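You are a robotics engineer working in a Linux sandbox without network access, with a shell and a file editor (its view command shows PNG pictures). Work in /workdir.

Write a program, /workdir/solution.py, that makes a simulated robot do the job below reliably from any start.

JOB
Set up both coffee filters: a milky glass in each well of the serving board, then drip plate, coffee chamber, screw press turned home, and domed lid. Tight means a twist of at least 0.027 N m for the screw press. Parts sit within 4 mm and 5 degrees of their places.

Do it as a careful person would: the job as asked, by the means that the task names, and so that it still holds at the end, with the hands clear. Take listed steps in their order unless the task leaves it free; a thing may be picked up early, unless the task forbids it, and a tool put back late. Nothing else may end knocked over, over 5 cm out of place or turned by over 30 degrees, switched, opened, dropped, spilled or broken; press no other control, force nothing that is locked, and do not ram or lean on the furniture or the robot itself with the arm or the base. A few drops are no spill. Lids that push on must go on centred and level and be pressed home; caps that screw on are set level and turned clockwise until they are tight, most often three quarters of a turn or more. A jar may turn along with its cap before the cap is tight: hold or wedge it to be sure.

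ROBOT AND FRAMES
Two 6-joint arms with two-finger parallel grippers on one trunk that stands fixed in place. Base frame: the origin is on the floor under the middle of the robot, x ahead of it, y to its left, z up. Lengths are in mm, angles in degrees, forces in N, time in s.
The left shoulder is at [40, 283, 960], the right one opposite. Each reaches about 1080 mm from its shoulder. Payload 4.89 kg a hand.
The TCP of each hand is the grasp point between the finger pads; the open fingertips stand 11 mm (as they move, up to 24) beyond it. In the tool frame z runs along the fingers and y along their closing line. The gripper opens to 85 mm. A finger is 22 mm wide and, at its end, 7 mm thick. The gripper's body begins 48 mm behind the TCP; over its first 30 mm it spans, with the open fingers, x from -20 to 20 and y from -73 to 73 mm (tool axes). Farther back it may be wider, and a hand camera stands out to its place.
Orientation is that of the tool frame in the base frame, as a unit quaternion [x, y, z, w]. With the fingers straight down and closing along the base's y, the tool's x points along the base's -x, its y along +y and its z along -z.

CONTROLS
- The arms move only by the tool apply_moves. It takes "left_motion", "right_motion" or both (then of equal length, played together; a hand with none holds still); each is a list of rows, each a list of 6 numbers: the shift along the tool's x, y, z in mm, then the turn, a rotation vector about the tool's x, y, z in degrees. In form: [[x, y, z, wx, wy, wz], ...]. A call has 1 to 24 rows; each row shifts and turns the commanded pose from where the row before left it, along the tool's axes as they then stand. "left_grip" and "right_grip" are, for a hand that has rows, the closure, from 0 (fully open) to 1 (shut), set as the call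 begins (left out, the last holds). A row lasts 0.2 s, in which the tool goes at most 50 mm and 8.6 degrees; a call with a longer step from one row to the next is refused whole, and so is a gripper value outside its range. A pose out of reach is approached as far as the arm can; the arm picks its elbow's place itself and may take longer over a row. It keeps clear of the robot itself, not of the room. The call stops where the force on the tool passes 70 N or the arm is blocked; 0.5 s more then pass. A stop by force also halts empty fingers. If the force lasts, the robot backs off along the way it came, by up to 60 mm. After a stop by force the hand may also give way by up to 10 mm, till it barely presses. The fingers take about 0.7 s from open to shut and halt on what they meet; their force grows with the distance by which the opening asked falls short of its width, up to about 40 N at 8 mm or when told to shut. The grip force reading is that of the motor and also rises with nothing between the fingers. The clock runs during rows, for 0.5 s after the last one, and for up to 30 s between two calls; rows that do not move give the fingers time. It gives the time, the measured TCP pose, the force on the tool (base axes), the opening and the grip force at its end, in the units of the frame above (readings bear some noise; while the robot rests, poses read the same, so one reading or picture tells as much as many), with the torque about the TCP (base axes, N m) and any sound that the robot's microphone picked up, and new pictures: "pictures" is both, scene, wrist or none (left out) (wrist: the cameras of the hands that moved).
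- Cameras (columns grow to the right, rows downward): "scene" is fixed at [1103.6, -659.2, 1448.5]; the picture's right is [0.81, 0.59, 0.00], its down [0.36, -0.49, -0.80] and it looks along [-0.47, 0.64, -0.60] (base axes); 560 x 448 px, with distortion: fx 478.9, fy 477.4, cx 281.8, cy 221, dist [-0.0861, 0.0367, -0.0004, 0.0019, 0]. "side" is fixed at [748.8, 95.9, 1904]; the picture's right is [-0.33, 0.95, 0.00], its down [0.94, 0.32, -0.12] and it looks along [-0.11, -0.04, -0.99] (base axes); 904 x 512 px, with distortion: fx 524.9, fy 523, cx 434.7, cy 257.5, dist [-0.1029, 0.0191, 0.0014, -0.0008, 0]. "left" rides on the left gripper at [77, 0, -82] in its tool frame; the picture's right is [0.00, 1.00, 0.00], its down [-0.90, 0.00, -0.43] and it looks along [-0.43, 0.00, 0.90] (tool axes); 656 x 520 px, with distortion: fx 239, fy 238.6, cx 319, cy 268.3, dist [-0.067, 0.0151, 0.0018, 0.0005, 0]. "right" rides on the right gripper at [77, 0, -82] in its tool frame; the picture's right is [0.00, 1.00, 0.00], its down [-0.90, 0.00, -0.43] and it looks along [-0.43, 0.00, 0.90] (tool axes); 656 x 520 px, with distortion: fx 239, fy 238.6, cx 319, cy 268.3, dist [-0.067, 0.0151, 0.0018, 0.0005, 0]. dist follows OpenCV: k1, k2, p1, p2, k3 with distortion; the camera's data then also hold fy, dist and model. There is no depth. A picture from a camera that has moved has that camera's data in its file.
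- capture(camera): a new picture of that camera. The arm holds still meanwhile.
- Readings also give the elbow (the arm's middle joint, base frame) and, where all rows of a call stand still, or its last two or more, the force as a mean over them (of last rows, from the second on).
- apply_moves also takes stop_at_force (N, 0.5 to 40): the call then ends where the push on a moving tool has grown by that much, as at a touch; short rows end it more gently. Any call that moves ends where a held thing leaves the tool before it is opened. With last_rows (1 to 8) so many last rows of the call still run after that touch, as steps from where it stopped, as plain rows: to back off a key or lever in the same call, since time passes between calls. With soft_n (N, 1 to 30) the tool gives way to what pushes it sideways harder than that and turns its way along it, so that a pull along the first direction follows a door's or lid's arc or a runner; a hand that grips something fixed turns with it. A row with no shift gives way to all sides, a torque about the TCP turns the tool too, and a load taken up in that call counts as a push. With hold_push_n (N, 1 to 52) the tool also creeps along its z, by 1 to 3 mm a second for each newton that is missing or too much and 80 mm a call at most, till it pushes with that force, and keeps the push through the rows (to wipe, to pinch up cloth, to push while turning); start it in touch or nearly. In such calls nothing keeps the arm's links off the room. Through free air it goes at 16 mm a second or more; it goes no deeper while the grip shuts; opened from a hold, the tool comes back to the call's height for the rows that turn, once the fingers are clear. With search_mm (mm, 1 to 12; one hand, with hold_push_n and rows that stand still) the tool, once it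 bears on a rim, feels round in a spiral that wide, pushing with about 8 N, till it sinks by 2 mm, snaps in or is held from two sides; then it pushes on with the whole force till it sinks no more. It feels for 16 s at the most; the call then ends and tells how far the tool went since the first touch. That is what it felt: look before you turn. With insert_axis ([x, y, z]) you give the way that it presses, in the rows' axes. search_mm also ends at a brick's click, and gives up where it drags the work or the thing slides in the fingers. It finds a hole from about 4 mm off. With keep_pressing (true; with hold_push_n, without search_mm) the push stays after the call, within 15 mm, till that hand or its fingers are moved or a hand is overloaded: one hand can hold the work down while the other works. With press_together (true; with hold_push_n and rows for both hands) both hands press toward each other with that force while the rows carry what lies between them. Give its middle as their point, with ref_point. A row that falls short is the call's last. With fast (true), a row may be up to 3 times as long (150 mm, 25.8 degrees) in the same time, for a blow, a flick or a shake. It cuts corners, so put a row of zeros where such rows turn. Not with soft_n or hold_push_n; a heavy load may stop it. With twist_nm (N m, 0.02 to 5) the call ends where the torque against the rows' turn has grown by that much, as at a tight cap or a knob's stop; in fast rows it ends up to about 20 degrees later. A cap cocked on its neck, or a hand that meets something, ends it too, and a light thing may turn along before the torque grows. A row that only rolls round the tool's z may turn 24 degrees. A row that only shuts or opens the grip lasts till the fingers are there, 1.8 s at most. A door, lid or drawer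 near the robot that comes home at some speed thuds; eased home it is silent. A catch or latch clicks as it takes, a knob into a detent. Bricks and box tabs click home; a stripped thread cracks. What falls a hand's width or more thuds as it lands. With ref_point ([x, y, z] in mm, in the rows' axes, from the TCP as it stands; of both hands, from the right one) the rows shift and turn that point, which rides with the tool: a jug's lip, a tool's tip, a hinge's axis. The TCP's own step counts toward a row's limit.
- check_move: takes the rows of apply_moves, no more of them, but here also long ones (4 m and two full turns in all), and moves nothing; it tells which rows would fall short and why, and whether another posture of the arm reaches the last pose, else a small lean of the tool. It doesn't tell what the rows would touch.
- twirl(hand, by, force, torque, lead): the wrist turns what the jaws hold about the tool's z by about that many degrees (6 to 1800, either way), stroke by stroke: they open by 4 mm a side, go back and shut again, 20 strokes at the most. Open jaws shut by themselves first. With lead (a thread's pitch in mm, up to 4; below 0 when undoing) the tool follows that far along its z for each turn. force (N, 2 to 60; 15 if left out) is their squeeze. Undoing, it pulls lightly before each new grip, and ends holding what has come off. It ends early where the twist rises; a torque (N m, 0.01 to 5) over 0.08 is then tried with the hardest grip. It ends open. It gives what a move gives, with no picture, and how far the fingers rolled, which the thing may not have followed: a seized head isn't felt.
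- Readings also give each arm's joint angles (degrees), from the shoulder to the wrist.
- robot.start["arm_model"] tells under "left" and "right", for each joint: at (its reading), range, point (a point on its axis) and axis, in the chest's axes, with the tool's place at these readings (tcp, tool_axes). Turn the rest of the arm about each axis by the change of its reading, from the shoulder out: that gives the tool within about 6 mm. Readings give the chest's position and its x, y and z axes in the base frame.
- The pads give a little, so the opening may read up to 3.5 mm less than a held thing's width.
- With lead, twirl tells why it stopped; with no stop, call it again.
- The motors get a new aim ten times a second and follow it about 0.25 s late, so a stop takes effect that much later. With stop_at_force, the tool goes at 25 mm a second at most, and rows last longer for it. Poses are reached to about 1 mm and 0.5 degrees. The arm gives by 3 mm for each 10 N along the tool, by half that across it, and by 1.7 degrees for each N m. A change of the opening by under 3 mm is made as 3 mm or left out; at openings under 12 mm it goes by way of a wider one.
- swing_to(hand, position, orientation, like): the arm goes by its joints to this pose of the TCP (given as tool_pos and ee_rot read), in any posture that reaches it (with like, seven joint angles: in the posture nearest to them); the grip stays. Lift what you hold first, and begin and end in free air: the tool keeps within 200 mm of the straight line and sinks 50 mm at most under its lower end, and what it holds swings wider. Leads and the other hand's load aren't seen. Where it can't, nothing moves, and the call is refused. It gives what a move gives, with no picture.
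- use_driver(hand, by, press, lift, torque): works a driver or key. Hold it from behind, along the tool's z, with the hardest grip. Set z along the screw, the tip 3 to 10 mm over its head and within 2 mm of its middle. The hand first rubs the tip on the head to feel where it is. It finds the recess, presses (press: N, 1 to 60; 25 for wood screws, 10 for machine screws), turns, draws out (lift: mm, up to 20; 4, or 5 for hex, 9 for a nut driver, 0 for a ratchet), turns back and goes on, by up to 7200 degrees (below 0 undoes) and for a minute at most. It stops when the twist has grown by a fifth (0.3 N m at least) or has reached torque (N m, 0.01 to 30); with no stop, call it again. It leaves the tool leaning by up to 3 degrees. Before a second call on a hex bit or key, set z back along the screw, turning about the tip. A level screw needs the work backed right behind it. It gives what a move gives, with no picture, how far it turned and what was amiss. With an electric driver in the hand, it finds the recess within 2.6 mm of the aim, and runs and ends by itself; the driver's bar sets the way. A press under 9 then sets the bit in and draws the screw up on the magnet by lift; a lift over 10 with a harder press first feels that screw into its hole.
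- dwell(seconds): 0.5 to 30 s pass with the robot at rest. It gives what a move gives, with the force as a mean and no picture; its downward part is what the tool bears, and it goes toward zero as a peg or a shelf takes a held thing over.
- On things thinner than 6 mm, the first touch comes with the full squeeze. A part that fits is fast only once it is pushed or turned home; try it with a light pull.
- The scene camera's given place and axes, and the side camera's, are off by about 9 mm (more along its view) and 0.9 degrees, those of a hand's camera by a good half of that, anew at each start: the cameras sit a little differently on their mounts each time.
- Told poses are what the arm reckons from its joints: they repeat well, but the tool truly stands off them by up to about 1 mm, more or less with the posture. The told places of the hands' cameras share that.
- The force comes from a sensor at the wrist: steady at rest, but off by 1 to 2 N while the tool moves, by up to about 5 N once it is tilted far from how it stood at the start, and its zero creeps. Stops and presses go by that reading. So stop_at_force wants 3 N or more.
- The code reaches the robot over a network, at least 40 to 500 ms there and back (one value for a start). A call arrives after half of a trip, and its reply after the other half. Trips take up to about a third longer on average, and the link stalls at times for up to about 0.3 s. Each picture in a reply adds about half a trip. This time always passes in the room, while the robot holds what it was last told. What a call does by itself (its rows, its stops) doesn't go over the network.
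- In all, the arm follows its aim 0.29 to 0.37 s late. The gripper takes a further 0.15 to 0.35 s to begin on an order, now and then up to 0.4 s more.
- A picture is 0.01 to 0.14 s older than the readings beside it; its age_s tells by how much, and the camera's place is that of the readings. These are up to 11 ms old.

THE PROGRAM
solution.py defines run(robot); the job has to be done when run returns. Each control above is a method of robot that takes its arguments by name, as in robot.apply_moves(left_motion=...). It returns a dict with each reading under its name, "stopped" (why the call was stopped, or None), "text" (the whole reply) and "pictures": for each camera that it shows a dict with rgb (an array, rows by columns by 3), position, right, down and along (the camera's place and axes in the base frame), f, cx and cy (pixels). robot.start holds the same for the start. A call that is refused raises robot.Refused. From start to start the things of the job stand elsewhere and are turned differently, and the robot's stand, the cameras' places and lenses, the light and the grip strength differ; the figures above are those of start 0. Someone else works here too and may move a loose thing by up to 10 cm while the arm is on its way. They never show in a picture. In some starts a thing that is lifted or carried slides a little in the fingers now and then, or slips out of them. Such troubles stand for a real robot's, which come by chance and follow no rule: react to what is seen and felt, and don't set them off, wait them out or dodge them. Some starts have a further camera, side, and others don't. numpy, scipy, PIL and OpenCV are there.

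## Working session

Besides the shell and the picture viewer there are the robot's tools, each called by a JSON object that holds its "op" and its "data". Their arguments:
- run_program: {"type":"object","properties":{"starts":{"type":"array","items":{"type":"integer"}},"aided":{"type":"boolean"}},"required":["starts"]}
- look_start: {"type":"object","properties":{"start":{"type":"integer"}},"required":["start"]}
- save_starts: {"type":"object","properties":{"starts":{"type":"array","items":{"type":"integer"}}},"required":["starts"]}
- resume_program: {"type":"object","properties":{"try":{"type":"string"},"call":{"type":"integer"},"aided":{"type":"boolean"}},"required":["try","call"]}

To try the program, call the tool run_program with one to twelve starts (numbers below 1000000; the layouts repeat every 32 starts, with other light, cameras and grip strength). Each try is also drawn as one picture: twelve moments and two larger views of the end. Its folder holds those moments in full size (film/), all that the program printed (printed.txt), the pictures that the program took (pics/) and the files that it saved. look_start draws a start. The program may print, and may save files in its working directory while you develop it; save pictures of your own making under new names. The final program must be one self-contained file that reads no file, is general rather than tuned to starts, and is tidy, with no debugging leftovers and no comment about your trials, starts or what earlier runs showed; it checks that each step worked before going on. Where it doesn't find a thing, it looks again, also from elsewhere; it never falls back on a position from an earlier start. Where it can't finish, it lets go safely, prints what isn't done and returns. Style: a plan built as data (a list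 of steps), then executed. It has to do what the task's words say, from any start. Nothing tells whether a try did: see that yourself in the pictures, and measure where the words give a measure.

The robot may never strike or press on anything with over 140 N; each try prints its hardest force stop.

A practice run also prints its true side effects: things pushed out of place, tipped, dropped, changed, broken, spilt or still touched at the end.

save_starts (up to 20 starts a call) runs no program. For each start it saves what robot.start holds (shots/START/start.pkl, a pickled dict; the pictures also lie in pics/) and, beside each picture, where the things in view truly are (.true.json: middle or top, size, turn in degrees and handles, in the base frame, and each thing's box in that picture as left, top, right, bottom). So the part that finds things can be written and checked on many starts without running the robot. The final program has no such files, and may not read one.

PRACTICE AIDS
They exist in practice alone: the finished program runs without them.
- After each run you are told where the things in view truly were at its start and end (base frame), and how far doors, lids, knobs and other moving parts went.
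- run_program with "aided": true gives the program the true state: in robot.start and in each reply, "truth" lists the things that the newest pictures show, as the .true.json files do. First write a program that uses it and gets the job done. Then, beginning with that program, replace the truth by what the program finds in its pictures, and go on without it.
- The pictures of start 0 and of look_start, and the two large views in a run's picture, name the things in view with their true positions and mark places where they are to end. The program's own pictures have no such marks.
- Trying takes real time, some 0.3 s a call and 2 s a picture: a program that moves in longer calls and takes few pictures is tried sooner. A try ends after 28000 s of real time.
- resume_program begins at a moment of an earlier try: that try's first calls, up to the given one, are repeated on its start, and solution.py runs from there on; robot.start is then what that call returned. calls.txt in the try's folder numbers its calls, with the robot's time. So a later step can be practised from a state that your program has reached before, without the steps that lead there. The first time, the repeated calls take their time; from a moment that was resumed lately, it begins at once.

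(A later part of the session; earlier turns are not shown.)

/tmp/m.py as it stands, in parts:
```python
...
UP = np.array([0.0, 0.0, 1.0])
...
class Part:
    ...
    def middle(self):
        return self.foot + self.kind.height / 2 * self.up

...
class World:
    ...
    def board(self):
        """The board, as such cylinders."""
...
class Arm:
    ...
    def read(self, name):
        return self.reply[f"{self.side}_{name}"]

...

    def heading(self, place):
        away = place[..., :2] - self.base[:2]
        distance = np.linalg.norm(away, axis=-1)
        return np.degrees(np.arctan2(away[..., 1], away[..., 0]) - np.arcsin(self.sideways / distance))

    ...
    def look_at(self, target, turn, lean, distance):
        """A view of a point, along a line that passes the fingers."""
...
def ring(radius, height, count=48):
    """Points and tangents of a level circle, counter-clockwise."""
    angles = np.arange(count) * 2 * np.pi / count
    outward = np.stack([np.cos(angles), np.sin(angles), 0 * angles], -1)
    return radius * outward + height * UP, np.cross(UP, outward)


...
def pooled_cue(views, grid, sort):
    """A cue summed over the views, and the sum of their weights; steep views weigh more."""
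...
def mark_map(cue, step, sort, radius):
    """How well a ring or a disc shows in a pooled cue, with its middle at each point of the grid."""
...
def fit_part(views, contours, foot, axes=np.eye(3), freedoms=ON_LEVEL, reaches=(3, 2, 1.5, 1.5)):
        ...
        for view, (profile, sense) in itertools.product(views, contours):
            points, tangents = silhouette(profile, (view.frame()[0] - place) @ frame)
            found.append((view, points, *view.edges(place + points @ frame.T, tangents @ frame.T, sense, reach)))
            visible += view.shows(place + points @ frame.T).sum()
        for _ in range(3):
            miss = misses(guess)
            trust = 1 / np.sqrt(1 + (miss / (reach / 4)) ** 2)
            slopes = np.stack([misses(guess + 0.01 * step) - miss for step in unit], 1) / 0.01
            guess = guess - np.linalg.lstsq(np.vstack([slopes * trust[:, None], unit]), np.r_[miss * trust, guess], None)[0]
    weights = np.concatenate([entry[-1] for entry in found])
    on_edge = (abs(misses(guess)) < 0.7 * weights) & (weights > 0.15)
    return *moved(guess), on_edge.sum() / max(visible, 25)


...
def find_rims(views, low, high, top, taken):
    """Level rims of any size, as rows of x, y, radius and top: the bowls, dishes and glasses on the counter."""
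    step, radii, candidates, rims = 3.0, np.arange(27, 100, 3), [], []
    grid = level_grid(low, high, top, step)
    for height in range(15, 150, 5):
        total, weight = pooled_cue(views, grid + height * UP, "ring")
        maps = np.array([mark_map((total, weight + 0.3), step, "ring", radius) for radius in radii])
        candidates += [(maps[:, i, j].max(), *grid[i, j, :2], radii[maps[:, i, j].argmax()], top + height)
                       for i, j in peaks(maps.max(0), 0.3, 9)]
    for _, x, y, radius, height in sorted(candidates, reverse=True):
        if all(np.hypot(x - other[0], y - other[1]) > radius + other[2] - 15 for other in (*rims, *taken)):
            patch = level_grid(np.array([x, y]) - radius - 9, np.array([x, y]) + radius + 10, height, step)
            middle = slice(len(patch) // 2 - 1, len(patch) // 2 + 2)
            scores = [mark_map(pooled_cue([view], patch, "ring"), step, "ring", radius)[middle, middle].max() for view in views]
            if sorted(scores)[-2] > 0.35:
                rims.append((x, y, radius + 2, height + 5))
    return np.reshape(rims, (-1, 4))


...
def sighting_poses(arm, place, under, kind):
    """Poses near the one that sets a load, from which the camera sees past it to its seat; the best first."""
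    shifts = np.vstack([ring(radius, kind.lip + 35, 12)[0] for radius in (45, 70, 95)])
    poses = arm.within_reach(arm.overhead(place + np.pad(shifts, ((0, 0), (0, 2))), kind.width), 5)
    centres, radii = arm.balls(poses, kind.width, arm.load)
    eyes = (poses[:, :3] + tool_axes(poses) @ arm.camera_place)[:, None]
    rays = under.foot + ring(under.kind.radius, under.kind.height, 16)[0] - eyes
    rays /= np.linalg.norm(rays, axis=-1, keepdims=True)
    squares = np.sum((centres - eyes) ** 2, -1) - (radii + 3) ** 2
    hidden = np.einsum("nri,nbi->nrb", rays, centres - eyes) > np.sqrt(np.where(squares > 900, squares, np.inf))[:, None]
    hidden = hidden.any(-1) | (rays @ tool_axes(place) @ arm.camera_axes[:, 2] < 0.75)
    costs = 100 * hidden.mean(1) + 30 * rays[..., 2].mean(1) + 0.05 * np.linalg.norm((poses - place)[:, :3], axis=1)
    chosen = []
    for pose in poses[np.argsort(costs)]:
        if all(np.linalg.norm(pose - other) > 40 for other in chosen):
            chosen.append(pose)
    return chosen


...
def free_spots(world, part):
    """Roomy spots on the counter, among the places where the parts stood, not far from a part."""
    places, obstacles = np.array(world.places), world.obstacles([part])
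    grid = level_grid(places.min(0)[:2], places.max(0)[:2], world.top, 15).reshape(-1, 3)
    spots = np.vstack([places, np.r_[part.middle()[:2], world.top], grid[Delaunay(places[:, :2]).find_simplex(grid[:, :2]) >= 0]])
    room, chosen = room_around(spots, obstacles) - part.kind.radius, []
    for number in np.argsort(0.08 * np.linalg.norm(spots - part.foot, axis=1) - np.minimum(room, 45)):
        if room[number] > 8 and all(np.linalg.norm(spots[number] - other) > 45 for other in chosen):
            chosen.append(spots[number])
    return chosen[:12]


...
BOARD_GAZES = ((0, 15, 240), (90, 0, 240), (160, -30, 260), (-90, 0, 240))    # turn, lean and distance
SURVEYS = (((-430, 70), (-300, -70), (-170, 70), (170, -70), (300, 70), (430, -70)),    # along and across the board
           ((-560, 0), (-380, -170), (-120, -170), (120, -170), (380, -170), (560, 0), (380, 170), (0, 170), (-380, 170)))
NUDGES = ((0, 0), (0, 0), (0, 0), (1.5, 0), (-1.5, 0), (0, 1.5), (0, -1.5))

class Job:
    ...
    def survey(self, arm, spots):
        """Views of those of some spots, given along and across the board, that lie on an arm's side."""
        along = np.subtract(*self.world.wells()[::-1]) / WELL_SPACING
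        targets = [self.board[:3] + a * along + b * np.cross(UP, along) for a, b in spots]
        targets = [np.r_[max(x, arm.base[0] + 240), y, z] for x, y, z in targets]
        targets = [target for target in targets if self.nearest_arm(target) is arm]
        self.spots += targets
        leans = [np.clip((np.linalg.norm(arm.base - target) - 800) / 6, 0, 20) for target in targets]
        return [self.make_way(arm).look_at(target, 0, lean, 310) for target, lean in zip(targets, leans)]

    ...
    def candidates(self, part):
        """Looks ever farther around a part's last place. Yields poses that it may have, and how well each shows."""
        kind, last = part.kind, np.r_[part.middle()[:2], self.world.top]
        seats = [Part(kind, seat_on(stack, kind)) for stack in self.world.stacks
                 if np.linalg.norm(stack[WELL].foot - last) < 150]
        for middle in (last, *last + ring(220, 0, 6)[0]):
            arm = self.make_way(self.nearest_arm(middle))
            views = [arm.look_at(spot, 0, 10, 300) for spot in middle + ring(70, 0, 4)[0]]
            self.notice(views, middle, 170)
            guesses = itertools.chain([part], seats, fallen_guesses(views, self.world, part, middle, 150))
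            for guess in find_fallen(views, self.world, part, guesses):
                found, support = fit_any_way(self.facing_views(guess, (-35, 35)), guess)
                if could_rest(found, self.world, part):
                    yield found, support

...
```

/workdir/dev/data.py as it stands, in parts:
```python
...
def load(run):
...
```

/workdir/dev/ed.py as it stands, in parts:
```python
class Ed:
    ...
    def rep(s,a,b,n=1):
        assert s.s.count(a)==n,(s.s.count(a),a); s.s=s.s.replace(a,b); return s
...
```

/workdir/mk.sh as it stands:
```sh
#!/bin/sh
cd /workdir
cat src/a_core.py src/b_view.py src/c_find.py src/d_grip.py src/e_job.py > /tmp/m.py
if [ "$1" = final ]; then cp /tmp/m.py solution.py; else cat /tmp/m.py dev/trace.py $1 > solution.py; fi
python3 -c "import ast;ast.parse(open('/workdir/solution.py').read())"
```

```bash
cd /workdir && python3 - <<'E'
import glob,pickle,numpy as np,collections
tot=0; ev=[]
for f in sorted(glob.glob('runs/*/log.pkl')):
    try: L=pickle.load(open(f,'rb'))
    except Exception: continue
    pos=collections.defaultdict(list)
    for e in L:
        if not isinstance(e,dict) or 'reply' not in e: break
        for t in e['reply'].get('truth') or []:
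            pos[t['name']].append((e['n'],np.array(t['centre'],float)))
    if not pos: continue
    tot+=1
    for name,P in pos.items():
        if name in('milky glass','drip plate','coffee chamber','screw press','domed lid'): continue
        first=[p for n,p in P if n<25]
        if not first: continue
        d=[(min(np.linalg.norm(p-q) for q in first),n) for n,p in P]
        if max(d)[0]>6: ev.append((f.split('/')[1],name,round(max(d)[0]),max(d)[1]))
print(tot); print(collections.Counter(e[1] for e in ev)); print([e for e in ev if 'board' in e[1] or e[2]<110][:30])
E
grep -h MOVED runs/*/trace.txt | awk '{print $4,$5}' | sort | uniq -c; grep -l MOVED runs/*/trace.txt | wc -l; ls runs/*/trace.txt | wc -l; awk 'length>120 {print FILENAME": "FNR": "length}' src/*.py
```

```text
72
Counter({'lime half': 40, 'serving board': 1, 'garlic clove': 1, 'pork piece': 1})
[('014_start8', 'lime half', 45, 244), ('015_start0', 'lime half', 45, 264), ('016_start10', 'lime half', 45, 273), ('016_start2', 'lime half', 45, 276), ('016_start3', 'lime half', 45, 275), ('016_start6', 'lime half', 45, 289), ('016_start7', 'lime half', 45, 273), ('019_start4', 'lime half', 45, 282), ('019_start8', 'lime half', 45, 264), ('020_start13', 'lime half', 45, 277), ('020_start14', 'lime half', 45, 267), ('020_start32', 'lime half', 45, 271), ('020_start34', 'lime half', 45, 280), ('021_start0', 'lime half', 45, 28), ('022_start4', 'lime half', 45, 60), ('022_start6', 'lime half', 45, 79), ('023_start6', 'lime half', 45, 272), ('024_start0', 'lime half', 45, 332), ('024_start4', 'lime half', 45, 319), ('025_start2', 'lime half', 45, 165), ('025_start3', 'lime half', 45, 95), ('030_start2', 'lime half', 45, 43), ('032_start35', 'lime half', 45, 312), ('032_start36', 'lime half', 45, 313), ('032_start38',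 'lime half', 45, 302), ('032_start42', 'serving board', 21, 57), ('033_start42', 'lime half', 45, 355), ('036_start43', 'lime half', 45, 360), ('036_start45', 'lime half', 45, 357), ('036_start46', 'lime half', 45, 402)]
      5 coffee chamber
      6 domed lid
     13 drip plate
     13 milky glass
      2 screw press
26
68
src/c_find.py: 165: 124
src/c_find.py: 340: 128
src/d_grip.py: 78: 121
src/d_grip.py: 168: 130
src/e_job.py: 10: 122
```

```bash
cd /workdir && sed -n '/milky glass of filter 1/,$p' runs/032_start42/trace.txt | head -50 | cut -c1-230; python3 - <<'E'
import pickle,numpy as np
L=pickle.load(open('/workdir/runs/032_start42/log.pkl','rb')); last=None
for e in L:
    for t in e['reply'].get('truth') or []:
        if t['name']=='serving board' and t['centre']!=last: last=t['centre']; print(e['n'],e['tag'],last,t.get('turn'))
E
```

```text
 19    72s == set the milky glass of filter 1
 21   110s    again milky glass [ 893.9 -185.5  800.1] moved [-0.6  0.3] err [-1.1  0.5  0.6] tilt 0
 22   112s    again milky glass [ 894.2 -185.6  800.1] moved [ 0.3 -0.1] err [-0.8  0.4  0.6] tilt 0
 23   116s    again milky glass [ 894.7 -185.7  800.1] moved [ 0.5 -0.1] err [-0.3  0.3  0.6] tilt 0
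 23   116s   reach True right cost 0.00 [ 894.2 -185.6  876.9    6.8    0. ]
 24   118s    hold [-0.5  0.6 76.9  0. ] bias [ 1.   0.  -1.   0.3] true [-0.2 -0.4  0.6] 0
 25   121s    support milky glass 0.21 true [ 2.1 -2.5 15.2] 4
 25   121s    again well [854.1 -68.3 800.1] moved [-0.5  0.1] 
 26   124s    support milky glass 0.26 true [ 1.6 -2.7 14.9] 3
 26   124s   lowered False [ 1.3 -0.4 24.9] seat [854.1 -68.3 808.1] yaw 15.02
 27   127s    support milky glass 0.07 true [ 7.4  0.5 12.3] 9
 27   127s    again well None [854.1 -68.3 800.1] 
 28   131s    support milky glass 0.09 true [ 6.4  1.2 12.1] 9
 28   131s    again well None [854.1 -68.3 800.1] 
 29   135s    support milky glass 0.10 true [ 6.9  0.9 12.5] 9
 29   135s    again well [861.6 -76.2 800.1] moved [ 7.4 -8. ] 
 30   138s    support milky glass 0.15 true [ 7.3  0.9 12.5] 9
 32   141s   lowered False [ 1.2  0.8 21.6] seat [861.6 -76.2 808.1] yaw 14.38
 33   143s    support milky glass 0.10 true [ 9.2  1.1 11.4] 14
 33   143s    again well [864.1 -82.7 800.1] moved [ 2.5 -6.4] 
 34   146s    support milky glass 0.11 true [ 9.5  1.7 10.7] 13
 36   149s   lowered False [ 0.5  1.3 21. ] seat [864.1 -82.7 808.1] yaw 13.92
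 37   151s    support milky glass 0.15 true [11.1  1.3  9.3] 16
 37   151s    again well [864.9 -84.4 800.1] moved [ 0.8 -1.7] 
 38   155s    support milky glass 0.10 true [11.7  0.7  9.8] 16
 40   157s   lowered False [ 1.2  0.7 20.2] seat [866.4 -84.4 808.1] yaw 13.80
 41   160s    support milky glass 0.11 true [11.9  1.3  9.1] 18
 41   160s    again well [864.8 -85.4 800.1] moved [-0.1 -1. ] 
 42   163s    support milky glass 0.12 true [12.8  1.1  9.6] 18
 44   165s   lowered False [ 1.7  0.9 20.6] seat [863.3 -85.4 808.1] yaw 13.74
 45   168s    support milky glass 0.20 true [13.9  0.8  9. ] 20
 45   168s    again well [865.3 -85.6 800.1] moved [ 0.5 -0.3] 
 46   171s    support milky glass 0.13 true [14.2  1.3  8.7] 19
 48   174s   lowered False [ 0.6 -0.2 20.4] seat [865.3 -84.1 808.1] yaw 13.71
 49   176s    support milky glass 0.13 true [14.7  1.2  7.6] 22
 49   176s    again well [865.9 -86.4 800.1] moved [ 0.6 -0.8] 
 50   179s    support milky glass 0.15 true [15.   1.6  7.8] 21
 52   182s   lowered False [ 0.6  0.5 19.6] seat [865.9 -87.9 808.1] yaw 13.65
 54   185s !! clear_hands stopped in row 5 (right hand): the force on the tool changed by as much as was asked; the commanded pose now lies on the row's line, as far along as the tool got []
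 58   194s max rss MB 411 cpu 49.62
0  [855.0, -10.0, 809.0] None
27 set_part/carry_to/put/sight_seat/look_from [861.0, -18.0, 809.0] None
33 set_part/carry_to/put/sight_seat/look_from [864.0, -24.0, 809.0] None
37 set_part/carry_to/put/sight_seat/look_from [864.0, -26.0, 809.0] None
41 set_part/carry_to/put/sight_seat/look_from [864.0, -27.0, 809.0] None
45 set_part/carry_to/put/sight_seat/look_from [864.0, -28.0, 809.0] None
49 set_part/carry_to/put/sight_seat/look_from [865.0, -28.0, 809.0] None
```

```bash
cd /workdir && python3 - <<'E'
import glob,pickle,numpy as np,collections
out=[]
for f in sorted(glob.glob('runs/*/log.pkl')):
    try: L=pickle.load(open(f,'rb'))
    except Exception: continue
    P=[np.array(t['centre'],float) for e in L if isinstance(e,dict) and 'reply' in e for t in e['reply'].get('truth') or [] if t['name']=='serving board']
    if P: out.append((f.split('/')[1],round(max(np.linalg.norm(p-P[0]) for p in P),1)))
print([o for o in out if o[1]>0], len(out))
E
```

```text
[('014_start1', np.float64(1.4)), ('015_start1', np.float64(1.0)), ('019_start11', np.float64(1.0)), ('019_start5', np.float64(1.4)), ('020_start14', np.float64(1.0)), ('020_start33', np.float64(1.0)), ('024_start9', np.float64(1.0)), ('025_start1', np.float64(1.4)), ('032_start37', np.float64(1.0)), ('032_start42', np.float64(20.6)), ('036_start43', np.float64(1.0)), ('036_start44', np.float64(1.0)), ('036_start45', np.float64(1.0)), ('036_start46', np.float64(1.0)), ('036_start47', np.float64(1.0)), ('037_start46', np.float64(1.0)), ('037_start47', np.float64(1.0)), ('038_start65', np.float64(1.0)), ('039_start65', np.float64(1.4)), ('043_start65', np.float64(1.4)), ('043_start66', np.float64(1.4))] 72
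```

```bash
cd /workdir && cp -r src /tmp/src_044 && python3 - <<'E'
import sys; sys.path.insert(0,'dev')
from ed import Ed
with Ed('c_find.py') as e:
    e.rep('''            guess = guess - np.linalg.lstsq(np.vstack([slopes * trust[:, None], unit]), np.r_[miss * trust, guess], None)[0]
''','''            system = np.vstack([slopes * trust[:, None], unit])
            guess = guess - np.linalg.lstsq(system, np.r_[miss * trust, guess], None)[0]
''')
    e.rep('''            scores = [mark_map(pooled_cue([view], patch, "ring"), step, "ring", radius)[middle, middle].max() for view in views]
            if sorted(scores)[-2] > 0.35:
''','''            shown = [mark_map(pooled_cue([view], patch, "ring"), step, "ring", radius) for view in views]
            if sorted(scores[middle, middle].max() for scores in shown)[-2] > 0.35:
''')
with Ed('d_grip.py') as e:
    e.rep('''    squares = np.sum((centres - eyes) ** 2, -1) - (radii + 3) ** 2
    hidden = np.einsum("nri,nbi->nrb", rays, centres - eyes) > np.sqrt(np.where(squares > 900, squares, np.inf))[:, None]
''','''    squares = np.sum((centres - eyes) ** 2, -1) - (radii + 3) ** 2
    grazing = np.sqrt(np.where(squares > 900, squares, np.inf))
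    hidden = np.einsum("nri,nbi->nrb", rays, centres - eyes) > grazing[:, None]
''')
    e.rep('''    spots = np.vstack([places, np.r_[part.middle()[:2], world.top], grid[Delaunay(places[:, :2]).find_simplex(grid[:, :2]) >= 0]])
''','''    among = grid[Delaunay(places[:, :2]).find_simplex(grid[:, :2]) >= 0]
    spots = np.vstack([places, np.r_[part.middle()[:2], world.top], among])
''')
with Ed('e_job.py') as e:
    e.rep('''SURVEYS = (((-430, 70), (-300, -70), (-170, 70), (170, -70), (300, 70), (430, -70)),    # along and across the board
           ((-560, 0), (-380, -170), (-120, -170), (120, -170), (380, -170), (560, 0), (380, 170), (0, 170), (-380, 170)))
''','''SURVEYS = (  # spots to look at, along and across the board: the usual ones, then a wider round
    ((-430, 70), (-300, -70), (-170, 70), (170, -70), (300, 70), (430, -70)),
    ((-560, 0), (-380, -170), (-120, -170), (120, -170), (380, -170), (560, 0), (380, 170), (0, 170), (-380, 170)))
''')
    e.rep('''            views = [arm.look_at(spot, 0, 10, 300) for spot in middle + ring(70, 0, 4)[0]]
''','''            views = [arm.look_at(arm.in_front(spot), 0, 10, 300) for spot in middle + ring(70, 0, 4)[0]]
''')
    e.rep('''        targets = [self.board[:3] + a * along + b * np.cross(UP, along) for a, b in spots]
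        targets = [np.r_[max(x, arm.base[0] + 240), y, z] for x, y, z in targets]
''','''        targets = [arm.in_front(self.board[:3] + a * along + b * np.cross(UP, along)) for a, b in spots]
''')
with Ed('a_core.py') as e:
    e.rep('''    def heading(self, place):
''','''    def in_front(self, place):
        """The nearest point to a place that lies well ahead of the shoulder."""
        return np.r_[max(place[0], self.base[0] + 240), place[1:]]

    def heading(self, place):
''')
    e.rep('''        distance = np.linalg.norm(away, axis=-1)
        return np.degrees(''','''        distance = np.maximum(np.linalg.norm(away, axis=-1), abs(self.sideways))
        return np.degrees(''')
E
./mk.sh; awk 'length>120 {print FILENAME": "FNR": "length}' src/*.py; python3 -m pyflakes /tmp/m.py 2>&1 | head; python3 - <<'E'
import ast,re
src=open('/tmp/m.py').read(); t=ast.parse(src)
names=[n.name for n in ast.walk(t) if isinstance(n,(ast.FunctionDef,ast.ClassDef))]+[x.id for n in t.body if isinstance(n,ast.Assign) for tt in n.targets for x in ast.walk(tt) if isinstance(x,ast.Name)]
print([n for n in names if len(re.findall(r'\b'+n+r'\b',src))<2])
E
```

```text
python3.13: No module named pyflakes
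[]
```

{"op": "run_program", "data": {"starts": [68,69,70,71,72,73], "aided": true}}

```text
start 68: the program ran to its end; ended at 798 s after 361 calls; force stops 0; side effects: none; picture: runs/045_start68/film.png
truly, at the start (base frame, mm): milky glass middle [877.0, 173.0, 842.0], turned -33.0 degrees; drip plate middle [845.0, 307.0, 809.0], turned -122.0 degrees; coffee chamber middle [733.0, 327.0, 830.0], turned 116.0 degrees; domed lid middle [694.0, 200.0, 818.0], turned 59.0 degrees; milky glass middle [858.0, -190.0, 842.0], turned 91.0 degrees; drip plate middle [897.0, -298.0, 809.0], turned -29.0 degrees; coffee chamber middle [739.0, -318.0, 830.0], turned -106.0 degrees; domed lid middle [768.0, -183.0, 818.0], turned 10.0 degrees; screw press middle [731.0, 96.0, 823.0], turned 9.0 degrees; screw press middle [716.0, -4.0, 823.0], turned 131.0 degrees; serving board middle [855.0, -10.0, 809.0], turned -90.0 degrees
truly, at the end (base frame, mm): milky glass middle [854.0, 48.0, 850.0], turned -43.0 degrees; drip plate middle [855.0, 46.0, 896.0], turned 161.0 degrees; coffee chamber middle [855.0, 47.0, 925.0], turned 34.0 degrees; domed lid middle [855.0, 48.0, 968.0], turned 50.0 degrees; milky glass middle [854.0, -68.0, 850.0], turned 97.0 degrees; drip plate middle [855.0, -68.0, 896.0], turned -144.0 degrees; coffee chamber middle [855.0, -68.0, 925.0], turned 145.0 degrees; domed lid middle [855.0, -69.0, 968.0], turned 17.0 degrees; screw press middle [855.0, 47.0, 940.0], turned -55.0 degrees; screw press middle [855.0, -68.0, 940.0], turned 12.0 degrees
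truly, parts that move: utensil drawer slides from 0 (shut) to 315 (open) mm: 0 at the start, 0 to 0 on the way, 0 at the end; spoon drawer slides from 0 (shut) to 315 (open) mm: 0 at the start, 0 to 0 on the way, 0 at the end
 25   121s    support milky glass 0.69 true [-0.4  0.1 -0.3] 0
 25   121s    SLID True [-1.3  0.2  1.9] [ 0.9 -0.1  0. ] 1.05
 46   177s    again drip plate None [ 896.1 -297.6  799.9] err [-19.9 -53.6   0.4] tilt 0
 47   179s   reach False right cost 0.00 [ 896.1 -297.6  818.7   -0.8    0. ]
 48   181s   MOVED drip plate [ 896.1 -297.6  799.9] [ 915.3 -243.6  799.9] err [-0.7  0.4  0.4] tilt 0
 48   181s   reach False right cost 1.80 [ 915.3 -243.7  818.7   29.2    0. ]
203   495s    tighten True turned 2200 ['-0.007', '0.090', '0.073', '0.067', '0.057']
322   701s    tighten True turned 2159 ['0.010', '0.050', '0.047', '0.063', '0.067']
Both filters are set up.

start 69: the program ran to its end; ended at 777 s after 365 calls; force stops 0; side effects: none; picture: runs/045_start69/film.png
truly, at the start (base frame, mm): milky glass middle [846.0, -149.0, 842.0], turned -87.0 degrees; drip plate middle [983.0, -100.0, 809.0], turned -131.0 degrees; coffee chamber middle [970.0, 16.0, 830.0], turned 62.0 degrees; domed lid middle [874.0, 22.0, 818.0], turned 176.0 degrees; milky glass middle [524.0, -101.0, 842.0], turned -156.0 degrees; drip plate middle [407.0, -144.0, 809.0], turned -51.0 degrees; coffee chamber middle [379.0, -26.0, 830.0], turned -22.0 degrees; domed lid middle [564.0, 46.0, 818.0], turned -22.0 degrees; screw press middle [762.0, -4.0, 823.0], turned 67.0 degrees; screw press middle [679.0, 43.0, 823.0], turned -98.0 degrees; pork piece middle [467.0, -299.0, 825.0], turned 90.0 degrees; pork piece middle [440.0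, -328.0, 824.0], turned 0.0 degrees; pork bowl middle [440.0, -300.0, 833.0], turned -180.0 degrees; mixing bowl middle [620.0, -300.0, 827.0], turned -180.0 degrees; pork piece middle [440.0, -272.0, 824.0], turned -180.0 degrees; pork piece middle [412.0, -300.0, 824.0], turned -90.0 degrees
truly, at the end (base frame, mm): milky glass middle [750.0, -105.0, 850.0], turned -84.0 degrees; drip plate middle [749.0, -104.0, 896.0], turned 141.0 degrees; coffee chamber middle [749.0, -105.0, 925.0], turned -31.0 degrees; domed lid middle [748.0, -104.0, 968.0], turned 166.0 degrees; milky glass middle [632.0, -104.0, 850.0], turned -154.0 degrees; drip plate middle [633.0, -105.0, 896.0], turned -151.0 degrees; coffee chamber middle [633.0, -105.0, 925.0], turned -107.0 degrees; domed lid middle [632.0, -106.0, 968.0], turned -30.0 degrees; screw press middle [749.0, -105.0, 940.0], turned -34.0 degrees; screw press middle [633.0, -105.0, 940.0], turned 158.0 degrees; pork piece middle [440.0, -328.0, 824.0], turned 0.0 degrees; pork bowl middle [440.0, -300.0, 833.0], turned -180.0 degrees; pork piece middle [412.0, -300.0, 824.0], turned -90.0 degrees; pork piece middle [467.0, -299.0, 825.0], turned 90.0 degrees; pork piece middle [440.0, -272.0, 824.0], turned -180.0 degrees; mixing bowl middle [620.0, -300.0, 827.0], turned -180.0 degrees
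truly, parts that move: utensil drawer slides from 0 (shut) to 315 (open) mm: 0 at the start, 0 to 0 on the way, 0 at the end; spoon drawer slides from 0 (shut) to 315 (open) mm: 0 at the start, 0 to 0 on the way, 0 at the end
 47   168s    again drip plate None [ 981.7 -100.3  799.4] err [-1.3 -0.3 -0.1] tilt 0
 48   171s   reach False right cost 33.40 [ 981.2 -100.6  821.    26.2   25. ]
 63   212s    again drip plate None [ 406.2 -144.9  799.4] err [ 59.2 -27.9  -0.1] tilt 0
 64   215s   reach False left cost 0.00 [ 406.2 -144.9  818.2  -46.9    0. ]
 65   217s   MOVED drip plate [ 406.2 -144.9  799.4] [ 346.4 -117.6  799.4] err [-0.6 -0.6 -0.1] tilt 0
 65   217s   reach False left cost 1.80 [ 346.4 -117.6  818.2  -76.8    0. ]
210   494s    tighten True turned 2193 ['0.010', '0.090', '0.080', '0.067', '0.060']
224   524s    support screw press 0.65 true [ 0.5 -0.1  0.3] 0
224   524s    SLID True [ 1.6  0.3 -1.9] [-0.1 -0.5  0. ] 1.07
328   696s    tighten True turned 2199 ['0.013', '0.070', '0.057', '0.053', '0.073']
Both filters are set up.

start 70: the program ran to its end; ended at 757 s after 357 calls; force stops 0; side effects: none; picture: runs/045_start70/film.png
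truly, at the start (base frame, mm): milky glass middle [831.0, 122.0, 842.0], turned -132.0 degrees; drip plate middle [804.0, 244.0, 809.0], turned 173.0 degrees; coffee chamber middle [819.0, 381.0, 830.0], turned 12.0 degrees; domed lid middle [693.0, 202.0, 818.0], turned -11.0 degrees; milky glass middle [748.0, -220.0, 842.0], turned 174.0 degrees; drip plate middle [826.0, -352.0, 809.0], turned -123.0 degrees; coffee chamber middle [708.0, -375.0, 830.0], turned -114.0 degrees; domed lid middle [649.0, -263.0, 818.0], turned 131.0 degrees; screw press middle [696.0, 9.0, 823.0], turned 45.0 degrees; screw press middle [684.0, -108.0, 823.0], turned 162.0 degrees; juice glass middle [950.0, 215.0, 848.0], turned -90.0 degrees; serving board middle [805.0, -60.0, 809.0], turned -90.0 degrees; lime half middle [959.0, 60.0, 820.0], turned -90.0 degrees; lime half middle [990.0, 92.0, 821.0], turned 180.0 degrees; lime plate middle [990.0, 60.0, 812.0], turned -90.0 degrees; sauce dish middle [960.0, 450.0, 813.0], turned -90.0 degrees
truly, at the end (base frame, mm): milky glass middle [806.0, -2.0, 850.0], turned -142.0 degrees; drip plate middle [806.0, -2.0, 896.0], turned 82.0 degrees; coffee chamber middle [805.0, -2.0, 925.0], turned -79.0 degrees; domed lid middle [805.0, -2.0, 968.0], turned -10.0 degrees; milky glass middle [807.0, -118.0, 850.0], turned 179.0 degrees; drip plate middle [806.0, -118.0, 896.0], turned 162.0 degrees; coffee chamber middle [805.0, -118.0, 925.0], turned 168.0 degrees; domed lid middle [806.0, -119.0, 968.0], turned 144.0 degrees; screw press middle [805.0, -2.0, 940.0], turned -45.0 degrees; screw press middle [805.0, -118.0, 940.0], turned 75.0 degrees
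truly, parts that move: utensil drawer slides from 0 (shut) to 315 (open) mm: 0 at the start, 0 to 0 on the way, 0 at the end; spoon drawer slides from 0 (shut) to 315 (open) mm: 0 at the start, 0 to 0 on the way, 0 at the end
201   466s    tighten True turned 2173 ['0.003', '0.070', '0.053', '0.057', '0.080']
320   672s    tighten True turned 2183 ['0.000', '0.070', '0.060', '0.060', '0.050']
Both filters are set up.

start 71: the program ran to its end; ended at 808 s after 351 calls; force stops 0; side effects: none; picture: runs/045_start71/film.png
truly, at the start (base frame, mm): milky glass middle [804.0, 128.0, 842.0], turned 165.0 degrees; drip plate middle [850.0, 297.0, 809.0], turned -66.0 degrees; coffee chamber middle [722.0, 322.0, 830.0], turned 11.0 degrees; domed lid middle [692.0, 176.0, 818.0], turned -179.0 degrees; milky glass middle [827.0, -230.0, 842.0], turned 84.0 degrees; drip plate middle [816.0, -346.0, 809.0], turned -98.0 degrees; coffee chamber middle [695.0, -387.0, 830.0], turned -141.0 degrees; domed lid middle [678.0, -187.0, 818.0], turned 7.0 degrees; screw press middle [710.0, 39.0, 823.0], turned -104.0 degrees; screw press middle [668.0, -59.0, 823.0], turned -126.0 degrees; juice glass middle [950.0, 215.0, 848.0], turned -90.0 degrees; pork piece middle [972.0, -310.0, 824.0], turned -90.0 degrees; serving board middle [805.0, -60.0, 809.0], turned -90.0 degrees; pork piece middle [1000.0, -339.0, 824.0], turned 0.0 degrees; pork bowl middle [1000.0, -310.0, 833.0], turned -90.0 degrees; pork piece middle [999.0, -284.0, 825.0], turned 180.0 degrees
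truly, at the end (base frame, mm): milky glass middle [806.0, -2.0, 850.0], turned 155.0 degrees; drip plate middle [806.0, -2.0, 896.0], turned 135.0 degrees; coffee chamber middle [806.0, -3.0, 925.0], turned -148.0 degrees; domed lid middle [806.0, -3.0, 968.0], turned 171.0 degrees; milky glass middle [805.0, -118.0, 850.0], turned 88.0 degrees; drip plate middle [805.0, -118.0, 896.0], turned 143.0 degrees; coffee chamber middle [806.0, -118.0, 925.0], turned 104.0 degrees; domed lid middle [805.0, -117.0, 968.0], turned 10.0 degrees; screw press middle [806.0, -3.0, 940.0], turned 97.0 degrees; screw press middle [806.0, -118.0, 940.0], turned 106.0 degrees
truly, parts that move: utensil drawer slides from 0 (shut) to 315 (open) mm: 0 at the start, 0 to 0 on the way, 0 at the end
199   499s    tighten True turned 2214 ['0.000', '0.090', '0.087', '0.073', '0.090']
313   711s    tighten True turned 2258 ['0.000', '0.090', '0.083', '0.073', '0.050']
326   740s    support domed lid 0.60 true [ 0.6 -0.5  2. ] 1
326   740s    SLID False [0. 0. 0.] [0. 0. 0.] 0.60
327   744s    support domed lid 0.54 true [-0.2 -0.2  1.2] 1
327   744s    SLID True [ 0.6 -0.5 -0.6] [-0.1  0.9  0. ] 0.91
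Both filters are set up.

start 72: the program ran to its end; ended at 748 s after 353 calls; force stops 0; side effects: none; picture: runs/045_start72/film.png
truly, at the start (base frame, mm): milky glass middle [794.0, 101.0, 842.0], turned -11.0 degrees; drip plate middle [828.0, 259.0, 809.0], turned -85.0 degrees; coffee chamber middle [725.0, 315.0, 830.0], turned -163.0 degrees; domed lid middle [699.0, 65.0, 818.0], turned -165.0 degrees; milky glass middle [886.0, -285.0, 842.0], turned -77.0 degrees; drip plate middle [890.0, -397.0, 809.0], turned 122.0 degrees; coffee chamber middle [703.0, -295.0, 830.0], turned 1.0 degrees; domed lid middle [793.0, -278.0, 818.0], turned -99.0 degrees; screw press middle [747.0, -56.0, 823.0], turned -131.0 degrees; screw press middle [732.0, -187.0, 823.0], turned -44.0 degrees
truly, at the end (base frame, mm): milky glass middle [854.0, -52.0, 850.0], turned -24.0 degrees; drip plate middle [856.0, -52.0, 896.0], turned 155.0 degrees; coffee chamber middle [855.0, -52.0, 925.0], turned 72.0 degrees; domed lid middle [854.0, -52.0, 968.0], turned -177.0 degrees; milky glass middle [856.0, -168.0, 850.0], turned -70.0 degrees; drip plate middle [854.0, -168.0, 896.0], turned 54.0 degrees; coffee chamber middle [855.0, -168.0, 925.0], turned -64.0 degrees; domed lid middle [854.0, -168.0, 968.0], turned -91.0 degrees; screw press middle [855.0, -52.0, 940.0], turned 127.0 degrees; screw press middle [855.0, -168.0, 940.0], turned -119.0 degrees
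truly, parts that move: utensil drawer slides from 0 (shut) to 315 (open) mm: 0 at the start, 0 to 0 on the way, 0 at the end; spoon drawer slides from 0 (shut) to 315 (open) mm: 0 at the start, 0 to 0 on the way, 0 at the end
 21   109s   MOVED milky glass [ 887.3 -284.8  799.6] [ 946.4 -271.7  799.6] err [1.4 0.3 0.1] tilt 0
 21   109s   reach False right cost 0.00 [ 946.3 -271.7  876.4    0.1    0. ]
 49   178s    support drip plate 0.70 true [-0.6  0.2  1.1] 1
 84   268s    support coffee chamber 0.04 true [ 2.5 -0.3  6. ] 1
 84   268s    SLID True [ 2.8 -0.   5.8] [ 0.4  0.  -0.1] 0.98
 85   272s    support coffee chamber 0.98 true [2.4 0.1 5.9] 1
198   470s    tighten True turned 2169 ['-0.003', '0.073', '0.037', '0.063', '0.063']
318   672s    tighten True turned 2212 ['-0.010', '0.063', '0.070', '0.067', '0.077']
Both filters are set up.

start 73: the program ran to its end; ended at 865 s after 354 calls; force stops 0; side effects: none; picture: runs/045_start73/film.png
truly, at the start (base frame, mm): milky glass middle [837.0, 209.0, 842.0], turned -175.0 degrees; drip plate middle [780.0, 431.0, 809.0], turned -151.0 degrees; coffee chamber middle [728.0, 297.0, 830.0], turned 131.0 degrees; domed lid middle [697.0, 183.0, 818.0], turned 158.0 degrees; milky glass middle [808.0, -152.0, 842.0], turned -96.0 degrees; drip plate middle [786.0, -267.0, 809.0], turned -101.0 degrees; coffee chamber middle [621.0, -269.0, 830.0], turned 99.0 degrees; domed lid middle [705.0, -158.0, 818.0], turned 98.0 degrees; screw press middle [681.0, 83.0, 823.0], turned -153.0 degrees; screw press middle [674.0, -59.0, 823.0], turned -169.0 degrees
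truly, at the end (base frame, mm): milky glass middle [806.0, 98.0, 850.0], turned 175.0 degrees; drip plate middle [805.0, 99.0, 896.0], turned 121.0 degrees; coffee chamber middle [806.0, 98.0, 925.0], turned 48.0 degrees; domed lid middle [806.0, 98.0, 968.0], turned 153.0 degrees; milky glass middle [806.0, -18.0, 850.0], turned -88.0 degrees; drip plate middle [805.0, -18.0, 896.0], turned -174.0 degrees; coffee chamber middle [806.0, -18.0, 925.0], turned 21.0 degrees; domed lid middle [807.0, -19.0, 968.0], turned 106.0 degrees; screw press middle [806.0, 98.0, 940.0], turned 128.0 degrees; screw press middle [806.0, -18.0, 940.0], turned 109.0 degrees
truly, parts that move: utensil drawer slides from 0 (shut) to 315 (open) mm: 0 at the start, 0 to 0 on the way, 0 at the end
199   525s    tighten True turned 2170 ['0.013', '0.067', '0.073', '0.067', '0.060']
315   756s    tighten True turned 2182 ['0.010', '0.070', '0.060', '0.057', '0.070']
Both filters are set up.
```

View /workdir/runs/045_start69/film.png

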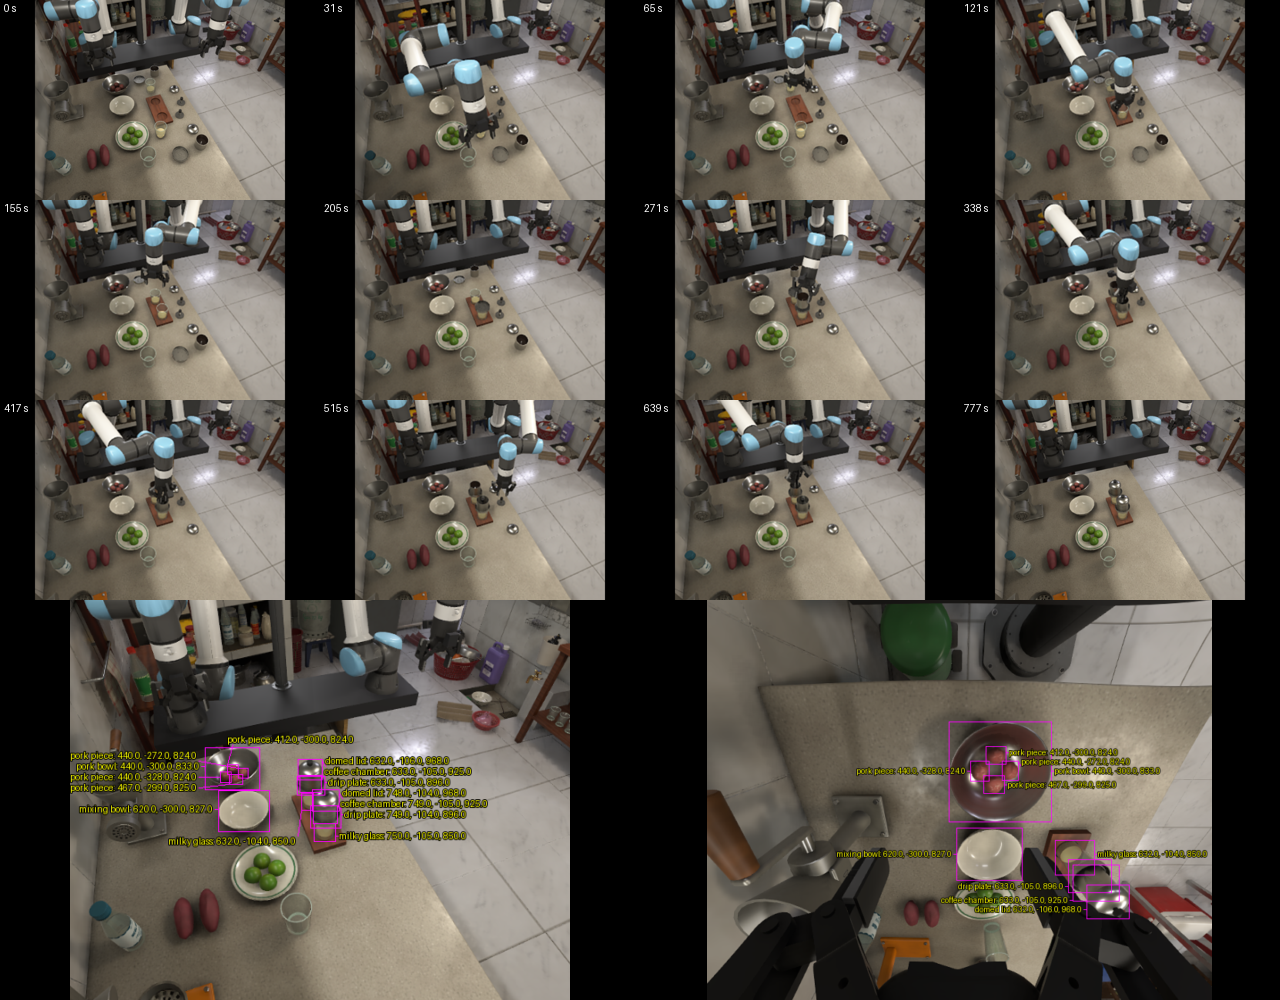

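```bash
cd /workdir && ./mk.sh final && wc solution.py && grep -n -i "truth\|trial\|debug\|open(\|pickle\|print(" solution.py; grep -n "#" solution.py | cut -c1-170 | grep -v -- "-----"; md5sum solution.py
```

```text
 1887 11569 94778 solution.py
626:        points, trial = board_contour(guess[:4])[0], None if error is None else guess[4:]
627:        return np.concatenate([np.sum((view.project(points, trial) - pixels) * normals, 1) * weights
1879:            print(f"Could not {step.title}: {reason}.")
1880:            print("Not done: " + "; ".join(left.title for left in plan[number:]) + ".")
1883:        print("Both filters are set up.")
1887:        print(f"Could not take the hands away: {reason}.")
19:ELBOW_ROOM = 340.0    # a wrist that is nearer to its shoulder, in plan, swings the elbow far out behind the robot
21:SAG = np.array([0, 0, 8, 0])    # the room left under a load, which may slide down in the fingers
40:    width: float = 0      # between the pads when it is held
41:    opening: float = 0    # of the jaws on the way to it
42:    hold: float = 0       # height of the grip
43:    bite: float = 0       # length of pad below the grip
44:    floor: float = 0      # the fingertips stay above this height
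46:    rise: float = 0       # its foot above the foot of what it is set on
47:    lip: float = 0        # how far above its seat it stands when it rests on the rim around that
48:    max_tilt: float = 0   # at which it may come to rest after a fall, short of upside down
60:HOME_RISE = 22.0    # the foot of a press that is turned home, above that of its chamber
93:    stacks: list = field(default_factory=list)    # for each well, its parts by kind
95:    places: list = field(default_factory=list)    # where the parts stood at first
646:MARKS = {  # what shows of each kind: the sort of mark, its radius, its height and its weight
717:CONTOURS = {  # the outlines of each kind: a profile of radii and heights, and the sense of its edge
726:BODIES = {  # the outlines of each kind that show when it has fallen over
733:UNDERSIDES = {  # and those that show when it is upside down
738:PATCHES = {GLASS: ("milk", 18), PRESS: ("dark", 39), LID: ("dark", 31)}    # what shows at a height on the axis
1094:BODY_GRIPS = {  # the height of the grip, the width there, and the tilt from which the part rights itself
1107:    pitch: float      # the part's tilt ahead of the hand, or None if it is taken by its two ends
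1314:RISING_TWIST, TIGHT_TWIST = 0.06, 0.036    # N m; the job asks for 0.027
1409:FALLEN = 12.0      # the tilt from which a part has to be stood up before it is taken
1410:TALLEST = 105.0    # of the things on the counter
1411:BOARD_GAZES = ((0, 15, 240), (90, 0, 240), (160, -30, 260), (-90, 0, 240))    # turn, lean and distance
1412:SURVEYS = (  # spots to look at, along and across the board: the usual ones, then a wider round
1443:    # ---- the board and the parts
1608:    # ---- taking a part
1677:    # ---- setting it down
1813:    # ---- the screw press
1834:    # ---- the end
45f5afae596315f27bcd06b077af5976  solution.py
```

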